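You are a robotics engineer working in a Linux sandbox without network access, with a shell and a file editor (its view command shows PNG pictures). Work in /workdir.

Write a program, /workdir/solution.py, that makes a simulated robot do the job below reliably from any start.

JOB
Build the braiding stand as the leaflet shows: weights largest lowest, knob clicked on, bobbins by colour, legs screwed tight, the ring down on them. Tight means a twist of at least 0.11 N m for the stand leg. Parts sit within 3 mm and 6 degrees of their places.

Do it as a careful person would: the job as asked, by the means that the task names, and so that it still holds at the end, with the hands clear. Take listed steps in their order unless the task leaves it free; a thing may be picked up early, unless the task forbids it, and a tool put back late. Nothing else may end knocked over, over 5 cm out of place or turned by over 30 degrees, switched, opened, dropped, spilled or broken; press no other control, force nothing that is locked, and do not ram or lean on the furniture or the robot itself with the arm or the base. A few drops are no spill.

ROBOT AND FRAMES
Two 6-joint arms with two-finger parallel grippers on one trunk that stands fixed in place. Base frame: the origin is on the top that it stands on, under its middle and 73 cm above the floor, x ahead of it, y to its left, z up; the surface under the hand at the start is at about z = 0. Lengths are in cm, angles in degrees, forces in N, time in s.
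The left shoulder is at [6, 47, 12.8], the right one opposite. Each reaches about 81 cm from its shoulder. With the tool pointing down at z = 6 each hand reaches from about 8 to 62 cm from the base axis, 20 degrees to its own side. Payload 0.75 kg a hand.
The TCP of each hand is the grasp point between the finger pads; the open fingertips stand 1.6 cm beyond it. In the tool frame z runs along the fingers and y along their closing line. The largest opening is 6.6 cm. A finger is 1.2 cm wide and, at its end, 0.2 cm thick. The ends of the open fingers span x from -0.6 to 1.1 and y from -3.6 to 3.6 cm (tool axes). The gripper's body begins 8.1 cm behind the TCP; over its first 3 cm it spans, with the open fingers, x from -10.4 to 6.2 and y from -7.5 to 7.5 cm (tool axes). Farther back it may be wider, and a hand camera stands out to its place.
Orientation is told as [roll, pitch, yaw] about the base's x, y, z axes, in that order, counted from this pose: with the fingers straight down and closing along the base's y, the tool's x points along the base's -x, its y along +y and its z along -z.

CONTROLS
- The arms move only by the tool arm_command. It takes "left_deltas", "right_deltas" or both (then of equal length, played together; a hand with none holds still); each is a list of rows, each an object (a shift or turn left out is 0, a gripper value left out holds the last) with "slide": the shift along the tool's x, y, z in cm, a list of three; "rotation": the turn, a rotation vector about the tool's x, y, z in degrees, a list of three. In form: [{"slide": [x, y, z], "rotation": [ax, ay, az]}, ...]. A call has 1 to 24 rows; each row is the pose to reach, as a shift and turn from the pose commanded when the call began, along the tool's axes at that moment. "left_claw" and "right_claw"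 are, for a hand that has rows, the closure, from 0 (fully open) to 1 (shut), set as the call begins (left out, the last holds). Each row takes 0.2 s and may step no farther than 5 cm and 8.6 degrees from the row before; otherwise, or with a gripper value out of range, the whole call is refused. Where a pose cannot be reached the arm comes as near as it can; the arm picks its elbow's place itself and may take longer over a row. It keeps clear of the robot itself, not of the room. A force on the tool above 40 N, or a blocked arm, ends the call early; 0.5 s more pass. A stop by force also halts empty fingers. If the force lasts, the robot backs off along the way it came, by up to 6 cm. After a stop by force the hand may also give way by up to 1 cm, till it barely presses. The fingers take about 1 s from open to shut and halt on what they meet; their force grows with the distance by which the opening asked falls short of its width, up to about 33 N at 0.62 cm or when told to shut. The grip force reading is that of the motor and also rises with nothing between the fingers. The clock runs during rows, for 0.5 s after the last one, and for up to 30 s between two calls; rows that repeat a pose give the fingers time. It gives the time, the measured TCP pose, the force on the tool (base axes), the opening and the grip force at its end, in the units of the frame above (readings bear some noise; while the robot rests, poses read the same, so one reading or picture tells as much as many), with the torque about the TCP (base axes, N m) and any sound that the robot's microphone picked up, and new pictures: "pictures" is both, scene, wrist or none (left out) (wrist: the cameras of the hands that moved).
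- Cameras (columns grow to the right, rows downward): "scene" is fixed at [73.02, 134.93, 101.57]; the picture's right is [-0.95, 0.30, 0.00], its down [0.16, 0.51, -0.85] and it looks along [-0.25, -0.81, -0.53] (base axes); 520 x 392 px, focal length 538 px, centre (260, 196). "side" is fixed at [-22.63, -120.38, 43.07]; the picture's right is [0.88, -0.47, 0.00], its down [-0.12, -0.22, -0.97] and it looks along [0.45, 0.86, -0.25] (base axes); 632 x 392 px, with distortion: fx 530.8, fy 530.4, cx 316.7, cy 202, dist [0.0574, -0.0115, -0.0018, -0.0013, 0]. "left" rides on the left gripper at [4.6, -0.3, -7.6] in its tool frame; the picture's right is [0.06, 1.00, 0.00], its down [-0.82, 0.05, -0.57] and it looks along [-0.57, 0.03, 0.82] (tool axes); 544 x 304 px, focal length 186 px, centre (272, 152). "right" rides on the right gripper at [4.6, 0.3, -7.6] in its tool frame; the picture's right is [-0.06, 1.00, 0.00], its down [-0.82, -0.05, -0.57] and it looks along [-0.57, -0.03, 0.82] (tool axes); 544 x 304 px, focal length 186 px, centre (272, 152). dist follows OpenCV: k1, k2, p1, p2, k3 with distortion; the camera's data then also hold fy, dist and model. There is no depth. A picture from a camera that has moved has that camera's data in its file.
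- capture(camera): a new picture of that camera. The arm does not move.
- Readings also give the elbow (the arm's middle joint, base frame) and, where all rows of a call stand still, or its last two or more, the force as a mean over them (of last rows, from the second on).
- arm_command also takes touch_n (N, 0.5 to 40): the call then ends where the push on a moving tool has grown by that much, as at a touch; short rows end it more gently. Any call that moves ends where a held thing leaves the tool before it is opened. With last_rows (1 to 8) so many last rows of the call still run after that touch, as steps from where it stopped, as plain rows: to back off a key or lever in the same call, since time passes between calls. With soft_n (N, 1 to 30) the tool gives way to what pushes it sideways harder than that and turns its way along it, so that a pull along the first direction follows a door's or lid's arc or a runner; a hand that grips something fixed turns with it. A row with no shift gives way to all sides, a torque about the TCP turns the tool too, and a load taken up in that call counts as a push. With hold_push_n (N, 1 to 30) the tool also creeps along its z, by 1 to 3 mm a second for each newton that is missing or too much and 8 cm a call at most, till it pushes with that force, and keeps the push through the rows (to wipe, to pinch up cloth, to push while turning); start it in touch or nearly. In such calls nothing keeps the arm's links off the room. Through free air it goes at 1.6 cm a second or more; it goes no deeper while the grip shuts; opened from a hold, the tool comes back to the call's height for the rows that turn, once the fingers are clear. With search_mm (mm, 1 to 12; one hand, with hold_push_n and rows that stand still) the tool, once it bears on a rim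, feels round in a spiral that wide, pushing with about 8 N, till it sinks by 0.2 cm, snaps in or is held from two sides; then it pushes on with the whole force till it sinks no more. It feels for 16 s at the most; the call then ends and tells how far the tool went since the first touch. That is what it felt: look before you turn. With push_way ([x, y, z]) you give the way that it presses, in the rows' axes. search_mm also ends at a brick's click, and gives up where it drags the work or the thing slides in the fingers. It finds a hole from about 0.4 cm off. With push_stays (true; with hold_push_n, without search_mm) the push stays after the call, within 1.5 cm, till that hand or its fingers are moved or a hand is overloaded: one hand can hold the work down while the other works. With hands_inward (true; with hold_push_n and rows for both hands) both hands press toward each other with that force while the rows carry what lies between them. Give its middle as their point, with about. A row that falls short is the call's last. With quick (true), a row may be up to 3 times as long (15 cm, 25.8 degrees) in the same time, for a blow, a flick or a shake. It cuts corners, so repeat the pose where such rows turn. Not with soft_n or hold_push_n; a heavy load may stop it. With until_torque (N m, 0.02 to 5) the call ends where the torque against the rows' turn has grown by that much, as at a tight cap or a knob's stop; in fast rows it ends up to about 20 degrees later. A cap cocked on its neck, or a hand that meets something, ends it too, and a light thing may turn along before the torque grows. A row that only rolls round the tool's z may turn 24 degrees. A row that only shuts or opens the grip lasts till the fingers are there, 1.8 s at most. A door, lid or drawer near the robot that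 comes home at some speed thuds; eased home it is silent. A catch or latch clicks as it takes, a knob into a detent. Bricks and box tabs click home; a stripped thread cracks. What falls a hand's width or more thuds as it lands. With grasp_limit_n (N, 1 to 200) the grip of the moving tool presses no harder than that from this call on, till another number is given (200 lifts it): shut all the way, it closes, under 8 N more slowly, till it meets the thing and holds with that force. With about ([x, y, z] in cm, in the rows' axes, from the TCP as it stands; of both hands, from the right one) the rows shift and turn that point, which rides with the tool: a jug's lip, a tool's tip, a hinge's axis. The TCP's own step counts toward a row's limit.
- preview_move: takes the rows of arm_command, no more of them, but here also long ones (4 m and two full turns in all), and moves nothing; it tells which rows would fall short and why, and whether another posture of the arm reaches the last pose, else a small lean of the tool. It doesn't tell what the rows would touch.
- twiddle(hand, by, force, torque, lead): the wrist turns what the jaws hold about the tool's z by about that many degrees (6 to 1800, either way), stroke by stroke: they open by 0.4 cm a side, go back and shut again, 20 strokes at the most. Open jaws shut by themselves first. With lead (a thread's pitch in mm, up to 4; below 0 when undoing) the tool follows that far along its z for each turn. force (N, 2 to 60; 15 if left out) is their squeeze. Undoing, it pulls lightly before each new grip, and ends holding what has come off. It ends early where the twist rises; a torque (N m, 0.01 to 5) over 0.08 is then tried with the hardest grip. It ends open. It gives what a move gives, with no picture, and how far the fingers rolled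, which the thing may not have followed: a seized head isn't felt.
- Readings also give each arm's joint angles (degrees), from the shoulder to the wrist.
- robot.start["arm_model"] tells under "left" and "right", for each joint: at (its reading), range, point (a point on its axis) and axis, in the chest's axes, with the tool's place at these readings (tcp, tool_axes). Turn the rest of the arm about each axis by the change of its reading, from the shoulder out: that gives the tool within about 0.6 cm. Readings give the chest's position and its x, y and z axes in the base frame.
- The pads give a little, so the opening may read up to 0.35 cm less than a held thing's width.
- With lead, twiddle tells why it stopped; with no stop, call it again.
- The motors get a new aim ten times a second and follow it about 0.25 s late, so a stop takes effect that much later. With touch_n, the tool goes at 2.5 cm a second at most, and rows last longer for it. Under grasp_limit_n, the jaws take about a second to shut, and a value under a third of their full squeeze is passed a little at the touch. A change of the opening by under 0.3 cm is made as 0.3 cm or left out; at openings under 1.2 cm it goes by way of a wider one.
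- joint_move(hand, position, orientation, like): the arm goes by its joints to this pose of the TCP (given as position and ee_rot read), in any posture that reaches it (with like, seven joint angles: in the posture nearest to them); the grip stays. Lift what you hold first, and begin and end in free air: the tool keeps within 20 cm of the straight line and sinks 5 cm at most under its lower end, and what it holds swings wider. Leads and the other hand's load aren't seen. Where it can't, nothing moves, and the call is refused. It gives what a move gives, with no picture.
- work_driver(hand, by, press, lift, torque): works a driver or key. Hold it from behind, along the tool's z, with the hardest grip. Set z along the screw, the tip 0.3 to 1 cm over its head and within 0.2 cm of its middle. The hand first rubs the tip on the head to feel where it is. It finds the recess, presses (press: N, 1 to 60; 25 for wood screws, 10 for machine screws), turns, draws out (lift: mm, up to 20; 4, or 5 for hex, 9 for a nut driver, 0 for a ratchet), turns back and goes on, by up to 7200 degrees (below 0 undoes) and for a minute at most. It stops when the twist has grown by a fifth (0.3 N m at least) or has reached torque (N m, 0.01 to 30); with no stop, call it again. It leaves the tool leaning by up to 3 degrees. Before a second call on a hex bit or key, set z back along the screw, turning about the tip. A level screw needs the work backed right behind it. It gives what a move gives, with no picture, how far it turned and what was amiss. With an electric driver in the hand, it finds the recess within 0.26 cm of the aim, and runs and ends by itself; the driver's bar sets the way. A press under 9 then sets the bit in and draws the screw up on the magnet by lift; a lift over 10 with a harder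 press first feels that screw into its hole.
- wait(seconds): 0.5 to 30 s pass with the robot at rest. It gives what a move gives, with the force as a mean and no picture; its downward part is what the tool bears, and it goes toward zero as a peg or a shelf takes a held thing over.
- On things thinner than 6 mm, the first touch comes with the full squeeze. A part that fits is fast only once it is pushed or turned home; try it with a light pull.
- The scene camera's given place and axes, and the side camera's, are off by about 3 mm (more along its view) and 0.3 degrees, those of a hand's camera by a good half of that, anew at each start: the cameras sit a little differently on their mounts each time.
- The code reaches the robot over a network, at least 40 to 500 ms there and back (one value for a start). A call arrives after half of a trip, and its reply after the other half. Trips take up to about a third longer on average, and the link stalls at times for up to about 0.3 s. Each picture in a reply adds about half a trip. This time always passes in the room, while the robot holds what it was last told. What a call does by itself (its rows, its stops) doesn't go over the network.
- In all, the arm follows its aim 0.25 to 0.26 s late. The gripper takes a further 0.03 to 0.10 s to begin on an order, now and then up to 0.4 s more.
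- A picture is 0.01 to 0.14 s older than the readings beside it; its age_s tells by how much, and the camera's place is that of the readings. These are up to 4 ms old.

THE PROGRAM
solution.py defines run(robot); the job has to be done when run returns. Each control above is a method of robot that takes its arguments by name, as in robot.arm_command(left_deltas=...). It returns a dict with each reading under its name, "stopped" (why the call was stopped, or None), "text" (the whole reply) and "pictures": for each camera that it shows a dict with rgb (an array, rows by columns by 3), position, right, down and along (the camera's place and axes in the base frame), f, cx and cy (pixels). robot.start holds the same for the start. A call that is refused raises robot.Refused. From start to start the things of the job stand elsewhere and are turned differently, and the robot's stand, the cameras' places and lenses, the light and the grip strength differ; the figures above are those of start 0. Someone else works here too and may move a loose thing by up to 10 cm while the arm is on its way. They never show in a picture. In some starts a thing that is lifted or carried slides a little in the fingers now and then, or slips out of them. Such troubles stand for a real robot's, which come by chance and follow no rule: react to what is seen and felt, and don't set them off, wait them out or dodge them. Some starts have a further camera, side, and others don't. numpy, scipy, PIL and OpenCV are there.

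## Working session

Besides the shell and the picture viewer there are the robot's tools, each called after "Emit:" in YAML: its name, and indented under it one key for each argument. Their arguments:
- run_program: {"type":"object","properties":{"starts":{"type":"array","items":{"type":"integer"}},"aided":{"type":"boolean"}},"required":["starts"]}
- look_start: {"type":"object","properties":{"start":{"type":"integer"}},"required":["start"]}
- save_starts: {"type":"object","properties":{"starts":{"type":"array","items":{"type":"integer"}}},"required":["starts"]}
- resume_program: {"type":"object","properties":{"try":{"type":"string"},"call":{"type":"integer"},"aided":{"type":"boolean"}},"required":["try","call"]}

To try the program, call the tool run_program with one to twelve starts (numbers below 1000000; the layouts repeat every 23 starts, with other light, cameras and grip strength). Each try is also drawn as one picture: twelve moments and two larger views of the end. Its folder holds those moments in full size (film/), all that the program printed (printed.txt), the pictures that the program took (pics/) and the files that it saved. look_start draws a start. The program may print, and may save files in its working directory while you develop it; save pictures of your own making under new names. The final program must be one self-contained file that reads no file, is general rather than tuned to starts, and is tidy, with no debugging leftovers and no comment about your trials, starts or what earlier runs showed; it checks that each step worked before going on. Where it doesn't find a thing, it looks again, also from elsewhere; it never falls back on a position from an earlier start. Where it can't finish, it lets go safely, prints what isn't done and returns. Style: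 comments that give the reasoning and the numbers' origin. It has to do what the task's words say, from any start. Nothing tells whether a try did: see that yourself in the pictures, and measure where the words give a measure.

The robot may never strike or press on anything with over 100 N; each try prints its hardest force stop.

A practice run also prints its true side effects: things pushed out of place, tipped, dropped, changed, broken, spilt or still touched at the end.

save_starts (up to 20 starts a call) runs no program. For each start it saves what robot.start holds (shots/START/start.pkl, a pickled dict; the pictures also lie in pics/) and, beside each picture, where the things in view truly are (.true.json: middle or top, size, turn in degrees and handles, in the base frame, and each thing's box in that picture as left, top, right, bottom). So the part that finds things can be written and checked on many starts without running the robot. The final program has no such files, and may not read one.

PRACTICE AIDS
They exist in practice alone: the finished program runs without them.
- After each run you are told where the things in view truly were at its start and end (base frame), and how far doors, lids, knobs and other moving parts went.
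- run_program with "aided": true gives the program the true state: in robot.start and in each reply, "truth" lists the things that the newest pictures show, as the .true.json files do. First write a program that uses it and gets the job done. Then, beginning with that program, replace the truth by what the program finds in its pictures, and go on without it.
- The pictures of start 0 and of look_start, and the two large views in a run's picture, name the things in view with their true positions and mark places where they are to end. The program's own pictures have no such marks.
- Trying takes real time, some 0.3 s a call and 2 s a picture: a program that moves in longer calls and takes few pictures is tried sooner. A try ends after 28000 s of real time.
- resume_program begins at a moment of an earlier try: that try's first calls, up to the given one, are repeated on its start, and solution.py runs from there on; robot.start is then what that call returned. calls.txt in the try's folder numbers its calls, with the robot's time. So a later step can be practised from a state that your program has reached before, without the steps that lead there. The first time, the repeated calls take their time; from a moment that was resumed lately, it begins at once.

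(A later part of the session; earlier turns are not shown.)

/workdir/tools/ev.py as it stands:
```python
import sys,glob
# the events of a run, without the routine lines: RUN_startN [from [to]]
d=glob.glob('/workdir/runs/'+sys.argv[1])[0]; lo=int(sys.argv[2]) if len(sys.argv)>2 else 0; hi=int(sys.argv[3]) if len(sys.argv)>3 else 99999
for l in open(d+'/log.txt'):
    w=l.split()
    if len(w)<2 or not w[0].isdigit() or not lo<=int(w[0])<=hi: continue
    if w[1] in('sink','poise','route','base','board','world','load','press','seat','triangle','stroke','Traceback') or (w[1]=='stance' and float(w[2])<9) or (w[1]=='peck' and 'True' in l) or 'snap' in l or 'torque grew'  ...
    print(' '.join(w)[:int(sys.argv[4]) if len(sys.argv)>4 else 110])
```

```bash
cd /workdir && python3 tools/ev.py 028_start16 135 145; python3 tools/ev.py 028_start16 205 570 | grep -v INSTALL | head -70
```

```text
135 grip 3.30 [-0.01 0. 0.02 0. -0.49 -0. ]
140 DROP small weight 1.00 [29.28 -1.42 10.45]
140 FAILURE dropped on purpose
205 move 0.6 relay 0.6 [ 20.84 -20.19 -0.1 ] 0
205 right lean 8 [ 60.99 -0.49 133.52 -0.31 39.78 -0.94] [55.55 44.9 54.93 -0.17 72.81 -1.44]
208 close yellow bobbin 0.89 292 [ 21.39 -20.31 0.11] 0
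208 close yellow bobbin 0.48 151 [ 21.29 -20.06 -0.21] 0
208 close yellow bobbin 0.29 95 [ 30.27 -24.6 0.05] 0
208 close yellow bobbin 0.28 78 [ 31.36 -24.32 -0.01] 0
208 close yellow bobbin 0.16 32 [ 20.27 -13.93 0.03] 0
208 close yellow bobbin 0.09 19 [ 20.72 -13.46 -0. ] 0
215 grip 2.90 [-0.04 0. -0.14 -0. -0.47 0. ]
217 DROP yellow bobbin 0.00 [ 21.06 -20.49 8.04]
217 FAILURE dropped on purpose
231 stray [ 20.79 -23.74 -0.11] 0.78 237 90
231 stray [ 26.57 -11.84 0.55] 0.37 120 96
231 move inf relay 11.6 [ 20.79 -23.74 -0.11] 90
231 right lean 77 [ 62.49 7.22 126.78 -7.89 58.31 -28.47] [ 97.43 14.58 134.03 -62.02 62.35 141.1 ]
233 close yellow bobbin 0.72 189 [ 21.01 -23.79 -0.13] 90
233 close yellow bobbin 0.28 100 [ 30.76 -24.88 -0.29] 0
233 close yellow bobbin 0.22 62 [ 21.16 -23.25 -0.14] 0
233 close yellow bobbin 0.15 55 [ 30.05 -25.24 -0.11] 0
233 close yellow bobbin 0.13 31 [ 21.07 -13.94 0.02] 0
241 grip 2.77 [-0.07 0. 0.02 0. -0.59 0. ]
253 move 0.6 relay 0.6 [ 18.09 -18.7 0. ] 0
253 right lean 8 [ 67.36 -0.39 133.14 -1.59 40.14 5.94] [55.8 45.03 54.69 -0.18 72.92 -1.42]
256 close yellow bobbin 0.93 311 [ 17.76 -18.52 0.07] 0
256 close yellow bobbin 0.92 309 [ 17.76 -18.53 0.08] 0
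256 close yellow bobbin 0.17 39 [ 24.62 -14.45 0.08] 0
264 grip 2.80 [-0.2 0. -0.21 0. -0.41 0. ]
287 move 0.1 relay 0.1 [ 32.51 -34.59 -0.09] 0
287 right lean 0 [ 24.92 1.59 130.43 -0.01 48.86 -7.21] [72.29 24.9 90.03 -0.01 65.79 0.03]
290 close yellow bobbin 0.74 221 [ 32.81 -34.29 -0.02] 0
290 close yellow bobbin 0.70 214 [ 32.78 -34.32 0.1 ] 0
296 grip 2.80 [ 0.08 0. 0.12 -0. -0.38 0. ]
313 move 0.1 relay 0.1 [ 26.86 -42.58 -0.07] 0
313 right lean 0 [ 11.87 -12.71 146.75 0.01 46.83 -5.07] [52.16 38.61 66.05 0.01 76.04 -4.86]
316 close red bobbin 0.76 232 [ 27.66 -42.31 0.41] 0
316 close red bobbin 0.33 103 [ 26.95 -42.59 -0.19] 0
324 grip 2.92 [-0.12 0. -0.33 0. -0.94 -0. ]
344 move 0.2 relay 0.2 [ 32.02 -24.57 0.03] 0
344 right lean 0 [ 40.7 8.88 120.02 0.05 51.89 -21.16] [73.59 36.37 70.08 0.05 74.21 16.78]
347 close red bobbin 0.92 282 [ 32.46 -24.37 0.26] 0
347 close red bobbin 0.55 164 [ 32.41 -24.21 -0.2 ] 0
354 grip 2.98 [-0.12 0. -0.11 -0. -0.6 -0. ]
373 move 1.1 relay 1.1 [ 32.44 -18.22 0.07] 0
373 right lean 8 [ 46.49 12.44 115.22 2.69 45.45 -16.95] [68.94 47.56 50.05 0.26 75.1 -3.01]
376 close green bobbin 0.93 301 [ 32.81 -18.13 0.19] 0
376 close green bobbin 0.82 256 [ 32.82 -18.11 0.13] 0
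383 grip 2.80 [-0.14 0. -0.14 -0. -0.52 0. ]
385 DROP green bobbin 0.00 [ 32.65 -18.27 7.95]
385 FAILURE dropped on purpose
399 stray [ 29.04 -16.23 -0.06] 0.80 241 91
399 move inf relay 19.2 [ 29.04 -16.23 -0.06] 90
399 right lean 77 [ 45.15 11.05 122.74 25.49 36.68 59.72] [ 65.8 14.81 133.62 -85.25 46.12 135.41]
401 close green bobbin 0.69 184 [ 29.12 -16.4 0. ] 90
411 grip 2.95 [-0.14 0. 0.49 -0. -0.78 -0. ]
422 move 1.2 relay 1.2 [ 33.47 -20.12 0. ] 0
422 right lean 8 [ 44.47 11.41 116.93 -0.15 44.52 -0.42] [69.16 47.76 49.66 0.27 75.28 -3.08]
425 close green bobbin 0.89 327 [ 31.88 -20. 0.19] 0
425 close green bobbin 0.09 30 [ 33.21 -19.85 0.03] 0
425 move 1.2 relay 1.2 [ 31.88 -20. 0.19] 0
425 right lean 8 [ 46.31 9.6 119.16 -0.18 44.11 -0.25] [69.16 47.76 49.66 0.27 75.28 -3.08]
427 close green bobbin 0.87 287 [ 31.87 -19.98 0.19] 0
427 close green bobbin 0.86 286 [ 31.88 -19.97 0.16] 0
434 grip 2.80 [-0.12 0. 0.08 0. -0.85 -0. ]
447 peck [-0. -0.] False [ 0.08 -0.02 -0.03]
464 move 0.1 relay 0.1 [ 19.5 -32.94 0.02] 0
464 right lean 0 [ 46.16 -16.03 149.69 0.12 47.37 -0.57] [54.44 22.73 93.88 0.12 64.26 -2.5 ]
467 close green bobbin 0.91 279 [ 19.95 -32.78 0.16] 0
467 close green bobbin 0.69 205 [ 20.02 -32.64 -0.31] 0
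473 grip 3.00 [ 0.02 0. 0.03 -0. -1.16 0. ]
476 DROP green bobbin 0.52 [ 30.23 -14.83 10.21]
```

```bash
cd /workdir && ls && ls src exp tools && wc -l src/*.py
```

```text
exp
old
pics
runs
shots
solution.py
src
start0
tools
view
exp:
body.py
cal.pkl
dev.py
drop2.py
drops.py
e1.py
e2.py
e3.py
e4.py
e5.py
e6.py
kin.py
lib0.py
vis0.py
x0.py
x1.py
x2.py
x3.py
x4.py
x5.py
x6.py
y1.py

src:
a_head.py
b_arm.py
c_vision.py
d_base.py
e_parts.py
f_find.py
g_plan.py
h_bench.py
i_build.py

tools:
drops.py
ed.py
env.py
env_head.txt
ev.py
lint.py
mk.sh
pk.py
sheet.py
st.py
t1.py
t10.py
t11.py
t12.py
t13.py
t14.py
t15.py
t16.py
t17.py
t18.py
t19.py
t2.py
t20.py
t21.py
t22.py
t23.py
t24.py
t25.py
t26.py
t27.py
t28.py
t29.py
t3.py
t30.py
t31.py
t32.py
t33.py
t34.py
t35.py
t36.py
t37.py
t38.py
t39.py
t4.py
t40.py
t41.py
t42.py
t5.py
t6.py
t7.py
t8.py
t9.py
   110 src/a_head.py
   282 src/b_arm.py
   285 src/c_vision.py
   104 src/d_base.py
   124 src/e_parts.py
   274 src/f_find.py
   155 src/g_plan.py
   286 src/h_bench.py
   479 src/i_build.py
  2099 total
```

```bash
cd /workdir && cat src/h_*.py
```

```text
# ---------------------------------------------------------------- what lies where

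SURE = .66      # from afar, true parts are mostly worth more than this and false ones less


class Part:
    """A loose part that is thought to lie at a frame; `worth` is how sure that is."""

    def __init__(self, kind, frame, worth, views=()):
        self.kind, self.frame, self.worth = kind, frame, worth
        self.views = views      # that showed it fallen; a single one leaves its tilt and height in doubt
        heights = carry(frame, kind.points)[:, 2]
        self.place, self.top = np.r_[kind.middle(frame)[:2], heights.min()], heights.max()
        self.stands = tilt_of(frame) < 8 and (self.place[2] < .8 or kind is LEG)    # as it was laid out
        slant, half = norm(frame[:2, 2]), max(0, kind.height / 2 - kind.radius)
        self.cylinders = np.array([(*(self.place + along * frame[:3, 2])[:2], kind.radius * (1 + slant / 4), self.top)
                                   for along in np.linspace(-half, half, 1 + int(2 * half * slant))])

    def overlaps(self, other):
        """Whether both cannot be true; what has fallen may well lie on or against something."""
        radii = self.kind.radius, other.kind.radius
        return norm((self.place - other.place)[:2]) < (sum(radii) - .3 if self.stands and other.stands else max(radii))

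    def repeats(self, other):
        return self.kind is other.kind and self.overlaps(other)


class Bench:
    """The robot's picture of the table, and the moves that keep it up to date."""

    def __init__(self, robot):
        self.left, self.right = self.arms = Arm(robot, 'left'), Arm(robot, 'right')
        self.calibration = Calibration(self.arms)
        self.loose = []             # Parts; the less sure ones may overlap others
        self.refuted = []           # Parts that a close look or a grip did not bear out
        self.leads = {}             # for each kind, where one of them has last gone astray
        self.effort = 0             # how often the table was searched for the part that is next
        self.seated = []            # (kind, place in the base's frame)
        self.rack = []              # obstacles that stay when the legs have left it
        self.room = self.strangers = np.zeros((0, 4))
        self.margin = 0             # added around the room and the robot after a hand was stopped
        self.ceiling = 17           # the hands stay above this till the table has been surveyed
        self.parked, self.working = set(), self.left

    @property
    def base(self):
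        return self.calibration.base

    @property
    def missing(self):
        return KIT[len(self.seated):]

    def refute(self, part):
        self.refuted.append(part)
        self.leads[part.kind] = part.place

    def refutations(self, part):
        return sum(other.kind is part.kind and norm(other.place - part.place) < 1 for other in self.refuted)

    def credit(self, part):
        """How sure a part is; less so if its spot looks more like something else, or has misled before."""
        rival = any(other.worth > part.worth and other.overlaps(part) for other in self.loose)
        return min(part.worth, .8) - .12 * rival - .15 * self.refutations(part)

    def sure_parts(self, kind):
        """The loose parts of a kind that can be counted on; no more than the kit has left."""
        parts = [part for part in self.loose if part.kind is kind and self.credit(part) > SURE]
        return sorted(parts, key=lambda part: -part.worth)[:self.missing.count(kind)]

    def on_base(self, cylinders):
        return np.array([(*carry(self.base, (x, y, 0))[:2], radius, top) for x, y, radius, top in cylinders])

    def stand(self):
        """Cylinders for all that rises from the board."""
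        return self.on_base([(0, 0, .4, ROD_TOP)] + [(*at, .25, PIN_TOP) for at in PINS]
                            + [(*at, .4, STUD_TOP) for at in STUDS]
                            + [(*seat[:2], kind.radius, seat[2] + kind.height) for kind, seat in self.seated])

    def obstacles(self, without=None):
        """All that a hand must keep clear of, but for the part that it is after."""
        solid = [without] if without else []
        for part in sorted(self.loose, key=lambda part: -part.worth):
            if part.worth > .55 and not any(part.overlaps(other) for other in solid):
                solid.append(part)
        loose = [part.cylinders for part in solid]
        strangers = self.strangers[clearance(self.strangers, np.vstack(loose + [ROBOT])) > 2]
        # The board counts as 0.3 cm lower than it is, since the fingertips have to work just over it.
        rim = [rot_z(90 * k)[:2, :2] @ (BOARD - 1, along) for k in range(4) for along in np.arange(-10.5, 10, 1.5)]
        board = self.on_base([(*at, 1, BOARD_TOP - .3) for at in rim] + [(0, 0, BOARD, BOARD_TOP - .3)])
        unseen = [(0, 0, 999, self.ceiling)] if self.ceiling else []
        return np.vstack([np.vstack([ROBOT, self.room]) + (0, 0, self.margin, 0), board, self.stand(), strangers,
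                          *loose[bool(without):], *self.rack, *unseen])

    def travel(self, arm, goal, lift=0):
        """Moves a hand to a pose; the other arm makes room first."""
        self.park(self.left if arm is self.right else self.right)
        self.parked.discard(arm)
        self.working = arm
        arm.renew_aim()
        arm.tour(find_route(arm, goal, self.obstacles(), lift))

    def park(self, arm):
        """Puts a hand high in front of its own shoulder."""
        if arm not in self.parked:
            self.working = arm
            arm.renew_aim()
            arm.tour(find_route(arm, pose(arm.shoulder + (28, 0, 16), tool_axes(0)), self.obstacles(), 2))
            self.parked.add(arm)

    def views_of(self, arm, aims, distance):
        """Pictures of the table around each (x, y, yaw) that the arm can look at."""
        views = []
        for x, y, yaw in aims:
            tool = gaze(arm, np.array([x, y, 0.]), distance, yaw)
            if tool is not None:
                self.travel(arm, tool)
                if not arm.load:
                    arm.grip(OPEN)
                views.append(arm.look())
        return views

    def find_base(self, arm, doubt, known=True):
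        """Finds the board from high up, looking first where it was last seen or in the table's middle."""
        x, y = self.base[:2, 3] if known else (30, 4)
        yaw = bearing(np.array([x, y, 0]) - arm.shoulder)
        for shift in ((0, 0), (-8, 0), (0, 12), (0, -12), (10, 0), (0, 26), (0, -26)):
            for view in self.views_of(arm, [(x + shift[0], y + shift[1], yaw)], 44):
                place, score = match_wood([view], BOARD_TOP, board_shape, range(0, 90, 3))
                log('board', place, '%.2f' % score)  #D
                if score < (.35 if known else .6):
                    continue
                if known:       # the board looks alike at each quarter turn
                    place[2] = self.calibration.state[32] + wrap(place[2] - self.calibration.state[32], 90)
                    self.calibration.loosen(doubt)
                else:
                    self.calibration.set_base(place, doubt)
                start = inverse(view.camera) @ pose((*place[:2], 0), rot_z(place[2]))
                if self.calibration.observe(view, base_pieces(self.seated), start=start):
                    return view
        raise Failure('the base was not found')

    def calibrate(self, arm):
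        """Looks at the base from the postures in which the arm will work on it."""
        centre = self.base[:3, 3]
        yaw = bearing(centre - arm.shoulder)
        views = []
        for back, height, lean, twist in ((8, 22, 0, 0), (4, 15, 0, 0), (5, 14, 0, 65), (5, 14, 0, -65), (8, 12, 30, 0)):
            tool = pose(centre - back * heading(yaw) + height * UP, tool_axes(yaw + twist, lean))
            for _ in range(30):
                if arm.margin(tool) < 5:
                    tool[:3, 3] -= heading(yaw)
                elif crowding(tool, hand_points(OPEN), self.obstacles()) > 0:
                    tool[2, 3] += 1
            self.travel(arm, tool)
            views.append(arm.look())
            self.calibration.observe(views[-1], base_pieces())
        return views

    def find_triangle(self, views):
        """Turns the base's frame so that the red triangle, 10.5 cm from the rod, lies on its -y side."""
        redness = []
        for quarter in range(4):
            patch = carry(self.base @ pose(axes=rot_z(90 * quarter)), grid(BOARD_TOP, (-2, 2.1), (-10.9, -9.8), .2))
            steps = []
            for view in views:
                colours, seen = view.colours(patch)
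                if seen.all():
                    red = (colours @ REDDER).mean(1)
                    steps.append(red[8:13].mean() - max(red[:4].mean(), red[-4:].mean()))
            redness.append(np.median(steps) if steps else 0)
        log('triangle', np.array(redness))  #D
        if max(redness) < .1:
            raise Failure('the triangle on the base was not found')
        self.calibration.state[32] += 90 * np.argmax(redness)

    def on_table(self, place):
        """False for the base, and for the leaflet with its pictures of the parts."""
        return abs(carry(inverse(self.base), place)).max() > BOARD and clearance(place[None], self.room)[0] > 0

    def note(self, part):
        """Enters a part that was seen beyond doubt in place of all that it overlaps."""
        self.loose = [other for other in self.loose if not other.overlaps(part)] + [part]

    def note_small_parts(self, views):
        """Tells anew which weights, knobs and bobbins stand on what the views show of the table."""
        def outdated(part):     # it takes the sight of bare table to strike off a part that was sure
            middle = part.kind.middle(part.frame)
            return any(new.worth > SURE and new.repeats(part) for new in fresh) or any(
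                view.has_in_sight(middle, part.kind.radius) and (self.credit(part) < SURE or view.is_bare(middle))
                for view in views)

        fresh = [Part(kind, pose(place), worth) for worth, kind, place in find_parts(views)]
        self.loose = [part for part in self.loose if part.kind in (LEG, RING) or not outdated(part)]
        for part in fresh:
            if part.worth > .4 and self.on_table(part.place) and not any(map(part.repeats, self.loose)):
                self.loose.append(part)

    def note_fallen(self, views, kind):
        """Looks among the things that are not accounted for for a part that may lie in any way."""
        sure = [part for other in set(self.missing) for part in self.sure_parts(other)]
        placed = [(part.kind, part.frame) for part in sure] + [(k, self.base @ pose(seat)) for k, seat in self.seated]
        for view, (other, frame) in product(views, placed):
            view.hide(other, frame, 2)
        known = np.vstack([ROBOT, self.stand(), self.room, self.strangers, *self.rack]
                          + [part.cylinders for part in sure])
        found = []
        for place in strays(views, self.base, known)[:10]:
            fit = self.fit_loose(views, kind, place)
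            if fit and worth_of(kind, fit) > .55:
                part = Part(kind, kind.settled(fit.frame), worth_of(kind, fit), views)
                log('  stray', part.place, '%.2f %d %.0f' % (fit.share(), fit.count, tilt_of(fit.frame)))  #D
                if not any(map(part.overlaps, sure)):
                    found.append((self.credit(part) + .3 * fit.share(), part))
        if found:
            self.note(max(found, key=lambda item: item[0])[1])

    def fit_loose(self, views, kind, place, hints=()):
        """Fits a part that may have fallen; it can only be propped up beside something else."""
        others = [part.cylinders for part in self.loose if part.worth > SURE and norm((part.place - place)[:2]) > 1.5]
        from_rim = abs(abs(carry(inverse(self.base), place))[:2].max() - BOARD)
        room = min(from_rim, clearance(place[None], np.vstack([self.stand(), self.room, *self.rack, *others]))[0])
        return fit_fallen(views, kind, place, self.base, room < max(kind.radius, kind.height / 2) + 1, hints)

    def note_large_parts(self, views):
        self.loose = [part for part in self.loose if part.kind not in (LEG, RING)]
        for place, worth in find_legs(views):
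            if self.on_table(place):
                self.loose.append(Part(LEG, pose(place + RACK_TOP * UP), worth))
                self.rack += [(*place[:2], 2.8, RACK_TOP), (*place[:2], .4, RACK_TOP + 2.5)]
        ring = find_ring(views, self.base)
        if ring is not None:
            self.loose.append(Part(RING, pose(ring[:3, 3], rot_z(bearing(ring[:, 0]))), 1))

    def survey_left(self, distance=42):
        return self.views_of(self.left, [(42, 28, 0), (28, 28, 0), (14, 28, 0), (20, 28, -45), (22, 36, -90),
                                         (22, 22, -90)], distance)

    def survey_right(self, distance=35):
        """Two sweeps at right angles; the strips are 0.4 of the distance wide and overlap."""
        step = distance / 3.5
        return self.views_of(self.right, [(33, y, 90) for y in np.arange(4, -50, -step)]
                             + [(x, -26, 0) for x in np.arange(58, 2, -step)], distance)

    def explore(self):
        """Calibrates both arms on the base and finds everything on the table."""
        base_views = [self.find_base(self.left, 5, known=False)]
        left_views = self.survey_left()
        self.note_large_parts(left_views)
        self.ceiling = 5        # with the legs known, only low parts are left to find
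        base_views += self.calibrate(self.left)
        base_views += [self.find_base(self.right, .05)] + self.calibrate(self.right)
        self.find_triangle(base_views + left_views)
        self.ceiling = 17
        views = self.survey_right()
        self.rack = []
        self.note_large_parts(left_views)       # once more, with the finished calibration
        self.note_small_parts(views + left_views)
        self.ceiling = None
        known = np.vstack([self.obstacles(), (*self.base[:2, 3], BOARD, 0)])
        self.room, self.strangers = find_clutter(views + left_views, known)
        self.loose = [part for part in self.loose if self.on_table(part.place)]
        show_world(self)  #D

    def views_around(self, place):
        """Four views from different sides of the table within some 15 cm of a place."""
        arm = min(self.arms, key=lambda arm: norm(place - arm.shoulder))
        yaw = bearing(place - arm.shoulder)
        return self.views_of(arm, [(*(place + along * heading(yaw))[:2], yaw + twist)
                                   for along, twist in ((-7, 0), (0, 60), (0, -60), (7, 0))], 30)

    def search_for(self, kind, near, effort):
        """Looks for a part again: around where it was, then on the board, then all over the table."""
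        large = kind in (LEG, RING)
        views = self.views_around(near) if near is not None else []
        if effort > 0 or near is None:
            views += self.views_around(self.base[:3, 3])
        if effort > 1 or large:
            wide = self.survey_left(42 - 2 * effort)
            self.note_large_parts(wide)
            views += wide
        if effort > large:
            views += self.survey_right(35 if effort < 3 else 26)
        self.note_small_parts(views)
        if kind is not RING and len(self.sure_parts(kind)) < self.missing.count(kind):
            self.note_fallen(views, kind)
        show_world(self)  #D
```

```bash
cd /workdir && cat src/i_*.py | head -520
```

```text
# ---------------------------------------------------------------- building

class Builder(Bench):
    """Carries out the leaflet's steps, and checks each."""

    # ---- taking a part

    def look_closely(self, view, part):
        """The part as a close view shows it, or None. Whatever else lies there is noted instead."""
        kind, fits, views = part.kind, [], [view, *part.views]
        self.loose.remove(part)
        if kind is RING:
            spread = spread_of((1, 1, .2), (.2, .2, 4))
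            fits.append((kind, view.fit_placed(kind.pieces, part.frame, spread, (12, 8, 5, 3, 2, 2))))
        elif part.stands:
            fits.append((kind, fit_standing(view, part.place, kind.pieces, .6 if kind is LEG else .25)))
        if kind is KNOB or not part.stands:     # from afar a toppled knob looks much like a standing one
            fits.append((kind, self.fit_loose(views, kind, part.place, [part.frame])))
        tried = []
        for other, place in suspects(view) if kind not in (LEG, RING) else ():
            near = norm((place - part.place)[:2])
            fresh = not any(other is k and norm(place - p) < .6 for k, p in tried)
            if fresh and (near < 2.5 and other in self.missing or other is kind and near < 12):
                tried.append((other, place))
                fits.append((other, fit_standing(view, place, other.pieces, .25)))
        found = []
        for other, fit in sorted((item for item in fits if item[1]), key=lambda item: -item[1].merit()):
            seen = Part(other, other.settled(fit.frame), 1 + fit.share(), views)
            log('  close', other.name, '%.2f' % fit.share(), fit.count, seen.place, '%.0f' % tilt_of(seen.frame))  #D
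            enough = .66 if other in WEIGHTS + [KNOB] and seen.stands else .5
            if fit.share() > enough and has_its_colour(view, other, seen.frame) and not any(map(seen.overlaps, found)):
                self.note(seen)
                found.append(seen)
        shot(view, 'pre', *[(inverse(view.camera) @ p.frame, p.kind.pieces) for p in found])  #D
        return min((p for p in found if p.kind is kind), key=lambda p: norm(p.place - part.place), default=None)

    def take(self, part, move):
        """Picks a part up as planned; returns False if it does not lie as the plan had it."""
        arm, kind, tool = move.arm, part.kind, move.source @ move.hold
        over = part.top + 3 + TIP - tool[2, 3]
        self.travel(arm, raised(tool, over + 2 * self.refutations(part)))
        arm.grip(OPEN)
        seen = self.look_closely(arm.look(), part)
        if seen is None:
            self.refute(part)
            return False
        frame = kind.alike(seen.frame, move.source)
        change, tool = difference(frame @ move.hold, tool), frame @ move.hold
        if norm(change[:3]) > 1.2 or norm(change[3:]) > 15:
            return False
        arm.grip(kind.opening)
        arm.tour(plumb_line(arm, tool, np.linspace(over - 1, .7, 4)), 2.)
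        pinch = np.array([0, 0, 1.])
        arm.poise(tool, pinch, .5, .12)
        arm.sink(pinch, carry(tool, pinch)[2] + .15)
        arm.relax()
        # The fingers centre the part and square it with their faces; along these it stays as it is.
        offset = difference(inverse(arm.tool()) @ frame, inverse(move.hold))
        held = displaced(inverse(move.hold), offset * [1, 0, 1, 0, 1, kind is RING])
        arm.grip(0)
        self.loose.remove(seen)
        log(' grip %.2f' % arm.width, difference(held, inverse(move.hold)))  #D
        if not -.8 < arm.width - kind.width < .25:      # the pads give, and a bobbin's thread more
            self.refute(seen)
            arm.grip(kind.opening)
            arm.tour(plumb_line(arm, arm.tool(), np.linspace(0, over, 5)[1:]), 2.)
            return False
        arm.load, arm.held = kind, held
        arm.tour(plumb_line(arm, arm.tool(), (1, 2, 3, 4)), 1.5, free=False)
        return True

    def measure_hold(self, view):
        """Fits the held part in a view: it can slide and swing between the pads, but not across them."""
        arm = view.arm
        kind, back = arm.load, inverse(arm.lens())
        guess, axes = back @ arm.held, back[:3, :3]
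        lever = np.eye(6)       # it swings about where it is pinched
        lever[:3, 3:] = np.radians(np.cross(np.eye(3), guess[:3, 3] - carry(back, UP * (kind.height < 3)))).T
        fits = []
        for slide, swing, handicap in ((.25, 3, 0), (.6, 12, .8)):
            spread = lever @ spread_of((slide, .08, slide), (1, swing, 2 if kind is RING else .01), axes) @ lever.T
            for x, angle, z in box((0, -slide, slide), (0, -swing, swing), (0, -slide, slide)):
                start = displaced(guess, lever @ np.r_[axes @ (x, 0, z), axes @ (0, angle, 0)])
                fit = view.fit(kind.pieces, guess, spread, (6, 4, 3, 2, 2), view.fingers, start)
                # The larger the change and the fewer the edge points, the better it has to fit.
                change = difference(fit.frame, guess)
                surprise = handicap + .1 * change @ np.linalg.solve(spread, change)
                fits.append((fit.share() - surprise / np.sqrt(len(fit.good) + 1), fit))
        fit = max(fits, key=lambda item: item[0])[1]
        log('  load %.2f %d' % (fit.share(), fit.count), difference(arm.lens() @ fit.frame, arm.held), arm.width)  #D
        if fit.share() > .45:
            arm.held = arm.lens() @ fit.frame

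    def look_at_load(self, arm):
        """Measures how the part now sits in the fingers, and tells whether the base is in its place."""
        view = arm.look()
        if arm.has_lost_load():
            raise Failure(f'the {arm.load.name} has left the fingers')
        self.measure_hold(view)
        view.hide(arm.load, arm.tool() @ arm.held, 5)
        seen = self.calibration.observe(view, base_pieces(self.seated))
        shot(view, 'load', (inverse(arm.lens()) @ arm.held, arm.load.pieces), (self.calibration.seen_from(view, self.calibration.state), base_pieces(self.seated)))  #D
        return seen

    @staticmethod
    def tool_for(arm, frame):
        """The tool's pose that brings the held part to a frame."""
        return frame @ inverse(arm.held)

    def stance_costs(self, arm, frames, rise):
        return stance_costs(arm, arm.load, inverse(arm.held), frames, rise, self.obstacles())

    def let_go(self, arm):
        """Opens without pressing on anything, and rises clear of the part."""
        part = Part(arm.load, arm.tool() @ arm.held, 1)
        arm.relax()
        arm.load = None
        arm.grip(part.kind.opening)
        over = part.top + 1.5 - carry(arm.tool(), FINGERTIPS)[2]
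        arm.tour(plumb_line(arm, arm.tool(), np.linspace(0, over, 5)[1:]), 2.)

    # ---- putting it on the table

    def free_places(self, kind, cost, count):
        """The cheapest places, 5 cm apart, that have room on the table for a part and the fingers."""
        places, chosen = grid(0, (8, 50), (-40, 40), 2.).reshape(-1, 3), []
        for at in sorted(places[clearance(places, self.obstacles()) > kind.radius + 2.2], key=cost):
            if len(chosen) < count and all(norm(at - other) > 5 for other in chosen):
                chosen.append(at)
        return chosen

    def put_down(self, arm, places):
        """Stands the held part on the one of these places that suits the hand best."""
        kind = arm.load
        for rise in (3, .6):        # a look in between tells how it sits in the fingers by now
            frames = [frame for at in places for frame in set_downs(kind, inverse(arm.held), pose(at))]
            costs = self.stance_costs(arm, frames, 1)
            if costs.min(initial=np.inf) > BLOCKED:
                raise Failure(f'there is no room to put the {kind.name} down')
            costs += [norm(turn_of((self.tool_for(arm, frame) @ inverse(arm.tool()))[:3, :3])) / 30 for frame in frames]
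            frame, places = frames[costs.argmin()], [places[costs.argmin() // len(YAWS)]]
            self.travel(arm, self.tool_for(arm, raised(frame, rise)))
            self.look_at_load(arm)
        arm.sink(arm.held[:3, 3], -.5)
        frame = arm.tool() @ arm.held
        upright = pose(frame[:3, 3] * (1, 1, 0), rot_z(bearing(frame[:, 0])))
        self.note(Part(kind, kind.settled(frame) if by_its_ends(inverse(arm.held)) else upright, 1))
        self.let_go(arm)

    def set_aside(self, arm):
        """Stands what the hand holds on the table nearby, well within its reach."""
        def cost(place):
            return norm(place - here) + 3 * max(0, norm(place - arm.shoulder) - 50)

        here = arm.tool()[:3, 3]
        if arm.load:
            self.put_down(arm, self.free_places(arm.load, cost, 8))

    def relay(self, part, target, rise):
        """The best Move to a place on the table from which a second one leads on, costed with both."""
        def span(place):
            return max(50, *(norm((place - arm.shoulder)[:2]) for arm in self.arms)) + .05 * norm(place - part.place)

        best, obstacles = Move(), self.obstacles(part)
        # Either both arms reach the place, or it is close by and only serves to stand the part up.
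        for place in (self.free_places(part.kind, span, 4)
                      + self.free_places(part.kind, lambda at: norm(at - part.place), 1 if part.stands else 4)):
            first = best_move(self.arms, part.kind, part.frame, pose(place), 1, obstacles)
            if first.cost + 3 < best.cost:
                first.cost += 3 + best_move(self.arms, part.kind, pose(place), target, rise, obstacles).cost
                best = min(best, first, key=lambda move: move.cost)
        return best

    # ---- putting it on its peg

    def better_twist(self, arm, frame, rise):
        """A part that has swung in the fingers needs another lean of the hand, maybe from another side."""
        twists = YAWS[::6 if arm.load is RING else 1]
        costs = self.stance_costs(arm, [frame @ pose(axes=rot_z(twist)) for twist in twists], rise)
        log('  stance %.1f best %.1f' % (costs[0], costs.min()))  #D
        if costs.min() > BLOCKED:
            raise Failure(f'the {arm.load.name} sits askew in the fingers')
        return twists[costs.argmin()] if costs[0] > costs.min() + 4 else 0

    def thread(self, arm, seat, top, yaw):
        """Lowers the held part over its peg; `seat` is in the base's frame, `top` the peg's height.

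        The base stands loose and would be dragged along by a part that feels around on the peg.
        So the part comes straight down, and if it lands on the peg it lifts and tries anew where
        the hole is most likely to be, given the places at which it was not.
        """
        def frame(height, aside=(0, 0)):
            return self.base @ pose((*seat[:2] + aside, height), rot_z(yaw))

        # The pictures place part and peg to about 0.1 cm, and the chamfers catch about 0.13 cm.
        spots = grid(0, (-.48, .5), (-.48, .5), .04).reshape(-1, 3)[:, :2]
        belief = 1 / (1 + (norm(spots, axis=1) / .2) ** 2) ** 3
        catch = np.exp(-(cdist(spots, spots) / .16) ** 2)
        kind, gap = arm.load, None
        for _ in range(14):
            twist = self.better_twist(arm, frame(seat[2]), top + .8 - seat[2])
            if twist or gap is None:
                yaw, gap = yaw + twist, 2
                self.travel(arm, self.tool_for(arm, frame(top + gap)))
            elif gap == 2:
                gap = .8
                arm.straight(self.tool_for(arm, frame(top + gap)))
            else:
                foot, aside = arm.held[:3, 3], spots[np.argmax(catch @ belief)]
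                arm.poise(self.tool_for(arm, frame(top, aside)), foot, .6, .05)
                arm.nudge(top - .1 - arm.slopes_at(foot)[0][2])
                entered = arm.sink(foot, top - .7)
                landed = carry(inverse(self.base) @ arm.tool(), foot) - (*seat[:2], top)
                log(' peck', aside, entered, landed)  #D
                if entered:
                    return
                belief *= 1 - .85 * np.exp(-(norm(spots - landed[:2], axis=1) / .14) ** 4)
                self.calibration.loosen(.03)
                arm.nudge(top + gap - arm.slopes_at(foot)[0][2])
            # The ring hides the base; it goes by the view that was taken just before it was lifted.
            if not self.look_at_load(arm) and gap < 2 and kind is not RING:
                raise Failure('the base is not where it was')
        raise Failure(f'the {kind.name} does not go onto its peg')

    def mount(self, arm, seat, top, yaw):
        """Threads the held part on, lowers it to its seat and lets go once a picture shows it there."""
        kind, arm.heard = arm.load, ''
        self.thread(arm, seat, top, yaw)
        # A leg rests on its thread, 0.4 cm up, till it is screwed down.
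        foot, rest = arm.held[:3, 3], seat[2] + (.4 if kind is LEG else 0)
        if arm.slopes_at(foot)[0][2] > rest + 1:
            frame = arm.tool() @ arm.held
            frame[:3, 3] = carry(self.base, (*seat[:2], rest + .3))
            arm.straight(self.tool_for(arm, frame), .8, free=False)
        arm.sink(foot, rest + (-.3 if kind in (KNOB, LEG, RING) else .15))
        self.calibration.loosen(.2)
        if kind is KNOB:
            arm.press(32)
        else:
            arm.relax()
            self.look_at_load(arm)
            miss = carry(inverse(self.base) @ arm.tool(), arm.held[:3, 3]) - (*seat[:2], rest)
            log(' seat', miss, arm.heard)  #D
            if norm(miss[:2]) > .5 or miss[2] > .55:
                raise Failure(f'the {kind.name} does not reach its seat')
        self.seated.append((kind, seat))
        self.let_go(arm)

    def push(self, place, width, force):
        """Presses on a place with the fingertips so far apart; tells how far above it they stayed."""
        arm = self.working
        axes = tool_axes(bearing(place - arm.shoulder))
        tool = within_reach(arm, pose(place - TIP * axes[:, 2], axes), FINGERTIPS)
        self.travel(arm, raised(tool, 3))
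        arm.grip(width)
        arm.straight(raised(tool, 1.2))
        arm.poise(tool, FINGERTIPS, 1, .1)
        arm.sink(FINGERTIPS, place[2] - 1)
        arm.press(force)
        arm.relax()
        height = carry(arm.tool(), box((-.6, .6), (0,), (TIP,)))[:, 2].min()
        arm.tour(plumb_line(arm, arm.tool(), (1, 2, 3)), 2.)
        self.calibration.loosen(.2)
        log(' push %.2f' % (height - place[2]), arm.heard)  #D
        return height - place[2]

    def click_knob(self):
        """A weak grip slides on the knob before the catch takes; then the shut fingertips press it."""
        if 'snap' not in self.working.heard:
            kind, seat = self.seated[-1]
            self.push(carry(self.base, seat + kind.height * UP), 0, 32)
        if 'snap' not in self.working.heard:
            raise Failure('the knob was not heard to click')

    def settle_ring(self):
        """Presses on both sides of the bore: where the ring's middle is down, all of it is."""
        kind, seat = self.seated[-1]
        if self.push(carry(self.base, seat + kind.height * UP), OPEN, 14) > .3:
            raise Failure('the ring does not go down on the legs')

    # ---- from the table to the seat

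    def plan(self, parts, seat, top):
        """The easiest of these parts, a Move for it, and whether that ends at the seat or on the table."""
        target, rise = self.base @ pose(seat), top + .8 - seat[2]
        part, move = min(((part, best_move(self.arms, part.kind, part.frame, target, rise, self.obstacles(part)))
                          for part in parts), key=lambda pair: pair[1].cost)
        # A leg topples easily, so it is stood on the table only if nothing else helps.
        relay = self.relay(part, target, rise) if move.cost > (BLOCKED if part.kind is LEG else 7) else move
        log(' move %.1f relay %.1f' % (move.cost, relay.cost), part.place, '%.0f' % tilt_of(part.frame))  #D
        return (part, move, True) if move.cost <= relay.cost else (part, relay, False)

    def choose(self, kind, seat, top):
        """Plans for the surest part of this kind in reach, and looks harder and harder if there is none."""
        def rank(part):     # what has fallen may lie in the way of its twin
            return self.credit(part) + .2 * (self.credit(part) > .6 and not part.stands)

        while True:
            astray = kind in self.leads and len(self.sure_parts(kind)) < self.missing.count(kind)
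            parts = [part for part in self.loose if part.kind is kind and self.credit(part) > .58 - .05 * self.effort]
            while parts and (self.effort or not astray):
                best = [part for part in parts if rank(part) > max(map(rank, parts)) - .08]
                part, move, direct = self.plan(best, seat, top)
                if move.cost < BLOCKED * (1 + self.effort / 2):
                    return part, move, direct
                parts.remove(part)
                part.worth = min(part.worth, .6)    # so the next search tells anew how it lies
            if self.effort == 4:
                raise GivenUp(f'the {kind.name} was not found within reach')
            self.search_for(kind, self.leads.get(kind), self.effort)
            self.effort += 1

    def install(self, kind, seat, top):
        """Finds a part of this kind and mounts it, by way of the table where no one arm reaches both."""
        seat, count, trouble = np.array(seat, float), len(self.seated), f'the {kind.name} could not be picked up'
        self.effort = misses = 0
        log('INSTALL', kind.name, seat)  #D
        for _ in range(14):
            try:
                if misses > 1:      # a fresh grip may do better
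                    self.set_aside(self.working)
                if not self.working.load:
                    misses, (part, move, direct) = 0, self.choose(kind, seat, top)
                    log('  %s lean %.0f' % (move.arm.side, 180 - tilt_of(move.hold)), move.arm.readings_for(move.source @ move.hold), move.arm.readings_for(move.target @ move.hold))  #D
                    if kind is RING and direct:
                        self.look_at_stand(move.arm, move.target @ move.hold)
                    if not self.take(part, move):
                        continue
                    self.effort = 0
                if direct:
                    self.mount(move.arm, seat, top, bearing((inverse(self.base) @ move.target)[:, 0]))
                else:
                    self.put_down(move.arm, [kind.middle(move.target) * (1, 1, 0)])
            except Failure as failure:
                log('FAILURE', failure)  #D
                trouble, misses = str(failure), misses + 1
                if self.recover() and self.has_landed(kind, seat):
                    self.seated.append((kind, seat))
            if len(self.seated) > count:
                return
        raise GivenUp(trouble)

    def has_landed(self, kind, seat):
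        """Whether a part that has slipped out near its peg has slid down onto its seat."""
        arm, frame, views = self.working, self.base @ pose(seat), []
        if norm((self.leads[kind] - frame[:3, 3])[:2]) < 4:
            yaw = bearing(frame[:3, 3] - arm.shoulder)
            with suppress(Failure):
                views = self.views_of(arm, [(*frame[:2, 3], yaw + twist) for twist in (0, 60)], seat[2] + kind.height + 15)
        if not views:
            return False
        fit = fit_through(views, kind.pieces, frame, spread_of((.1, .1, .3), 1))
        log('  landed %.2f' % fit.share(), difference(fit.frame, frame))  #D
        return worth_of(kind, fit) > .65 and norm(difference(fit.frame, frame)[:3]) < .6

    def look_at_stand(self, arm, tool):
        """Calibrates an arm on the base from just over a pose, so that it can go there blind."""
        self.travel(arm, raised(tool, 4))
        arm.grip(OPEN)
        view = arm.look()
        seen = self.calibration.observe(view, base_pieces(self.seated))
        shot(view, 'stand', (self.calibration.seen_from(view, self.calibration.state), base_pieces(self.seated)))  #D
        if not seen:
            raise Failure('the base is not where it was')

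    def recover(self):
        """Lifts the working hand clear after a mishap and finds the base anew; True if it lost its load."""
        arm = self.working
        lost = arm.load and arm.has_lost_load()
        if lost:
            self.leads[arm.load], arm.load = carry(arm.tool(), arm.held[:3, 3]), None
        elif not arm.aim_known:
            self.margin = min(self.margin + .5, 2)
        with suppress(Failure):
            if not arm.load:
                arm.grip(arm.width + 1.6)
            arm.tour(plumb_line(arm, arm.tool(), (2, 4, 6, 8)), 1.5, free=False)
            self.find_base(arm, 2)
        return lost

    # ---- screwing a leg tight

    def screw(self, at):
        """Screws a leg down by strokes of the tool's roll, with the hand upright over it."""
        def upright(arm):
            """The grip's pose: so low that the rail clears the legs' tops by 2 cm, which spares reach."""
            place = carry(self.base, (*at, 11.5))
            return pose(place, tool_axes(bearing(place - arm.shoulder) + 150))

        def twist():
            arm.send([arm.aim + 2.5 * roll, arm.aim + 5 * roll])
            return abs(np.dot(arm.reply[arm.side + '_torque'], arm.tool()[:3, 2]))

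        arm, roll = min(self.arms, key=lambda arm: strain(arm, upright(arm))), np.eye(6)[5]
        log('TIGHTEN', arm.side, arm.readings_for(upright(arm)))  #D
        self.travel(arm, raised(upright(arm), 8.5))
        arm.grip(4.6)
        arm.tour(plumb_line(arm, upright(arm), (6, 4, 2, .3)), 2.)
        for _ in range(8):      # the thread has 3.2 turns, a stroke 0.8
            arm.renew_aim()
            view = arm.look()
            seen = self.calibration.observe(view, base_pieces(self.seated))
            shot(view, 'screw', (self.calibration.seen_from(view, self.calibration.state), base_pieces(self.seated)))  #D
            arm.poise(upright(arm), np.zeros(3), 0, .08)
            arm.grip(0)
            if abs(arm.width - LEG.width) > .5:
                raise Failure('the leg is not between the fingers')
            arm.send([arm.aim + 290 * roll], until_torque=.09)
            log('  stroke', bool(arm.reply['stopped']), arm.q, carry(inverse(self.base) @ arm.tool(), np.zeros(3)) - (*at, 0), arm.width)  #D
            # The reading scatters by 0.04 N m, so take the mean of four. The pads slip at about
            # 0.2 N m, which keeps the thread from being stripped.
            twists = [twist() for _ in range(4)] if arm.reply['stopped'] else [0]
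            if len(twists) > 1: log('   twist', np.array(twists), '%.1f' % (arm.aim[5] - arm.q[5]), arm.heard)  #D
            arm.relax()
            arm.grip(3.8)
            self.calibration.loosen(.15)
            if np.mean(twists) >= .14:
                arm.tour(plumb_line(arm, arm.tool(), (2, 4, 6, 8.5)), 2.)
                return
            arm.send([arm.aim + (-150 - arm.q[5]) * roll])
        raise Failure('a leg does not get tight')

    def persist(self, step, *arguments):
        """Tries a step up to three times."""
        for _ in range(3):
            try:
                return step(*arguments)
            except Failure as failure:
                log('FAILURE', failure)  #D
                trouble = str(failure)
                self.recover()
        raise GivenUp(trouble)

    # ---- the leaflet

    def farthest_first(self, places, arm):
        return sorted(places, key=lambda at: -norm(carry(self.base, (*at, 0)) - arm.shoulder))

    def check(self, step, *arguments):
        """Persists at a step whose failure is reported, but is no reason to leave the rest undone."""
        try:
            self.persist(step, *arguments)
        except GivenUp as trouble:
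            print('Not done:', trouble)

    def build(self):
        self.persist(self.explore)
        height = BOARD_TOP
        for kind in WEIGHTS + [KNOB]:
            if 'w' in SKIP: break  #D
            self.install(kind, (0, 0, height), ROD_TOP)
            height += kind.height
        self.check(self.click_knob)
        for colour, kind in BOBBINS.items():
            if 'b' in SKIP: break  #D
            pins = [at for at, wanted in zip(PINS, PIN_COLOURS) if wanted == colour]
            for at in self.farthest_first(pins, self.right):
                self.install(kind, (*at, BOARD_TOP), PIN_TOP)
        if 'l' in SKIP: return  #D
        # The far legs come first, while no others stand in the way of the leaning hand.
        for at in self.farthest_first(STUDS, self.left):
            self.install(LEG, (*at, BOARD_TOP), STUD_TOP)
            self.persist(self.screw, at)
        self.install(RING, (0, 0, BOARD_TOP + LEG_SHOULDER), BOARD_TOP + LEG.height)
        self.check(self.settle_ring)


def run(robot):
    builder = Builder(robot)
    try:
        builder.build()
    except Exception as trouble:        # whatever it is, the hands still have to let go and withdraw
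        log(traceback.format_exc())  #D
        print('Not done:', trouble)
        print('Not mounted:', ', '.join(kind.name for kind in builder.missing) or 'nothing')
    for arm in sorted(builder.arms, key=lambda arm: arm is not builder.working):
        for step in (builder.set_aside, builder.park):
            with suppress(robot.Refused):
                builder.check(step, arm)
```

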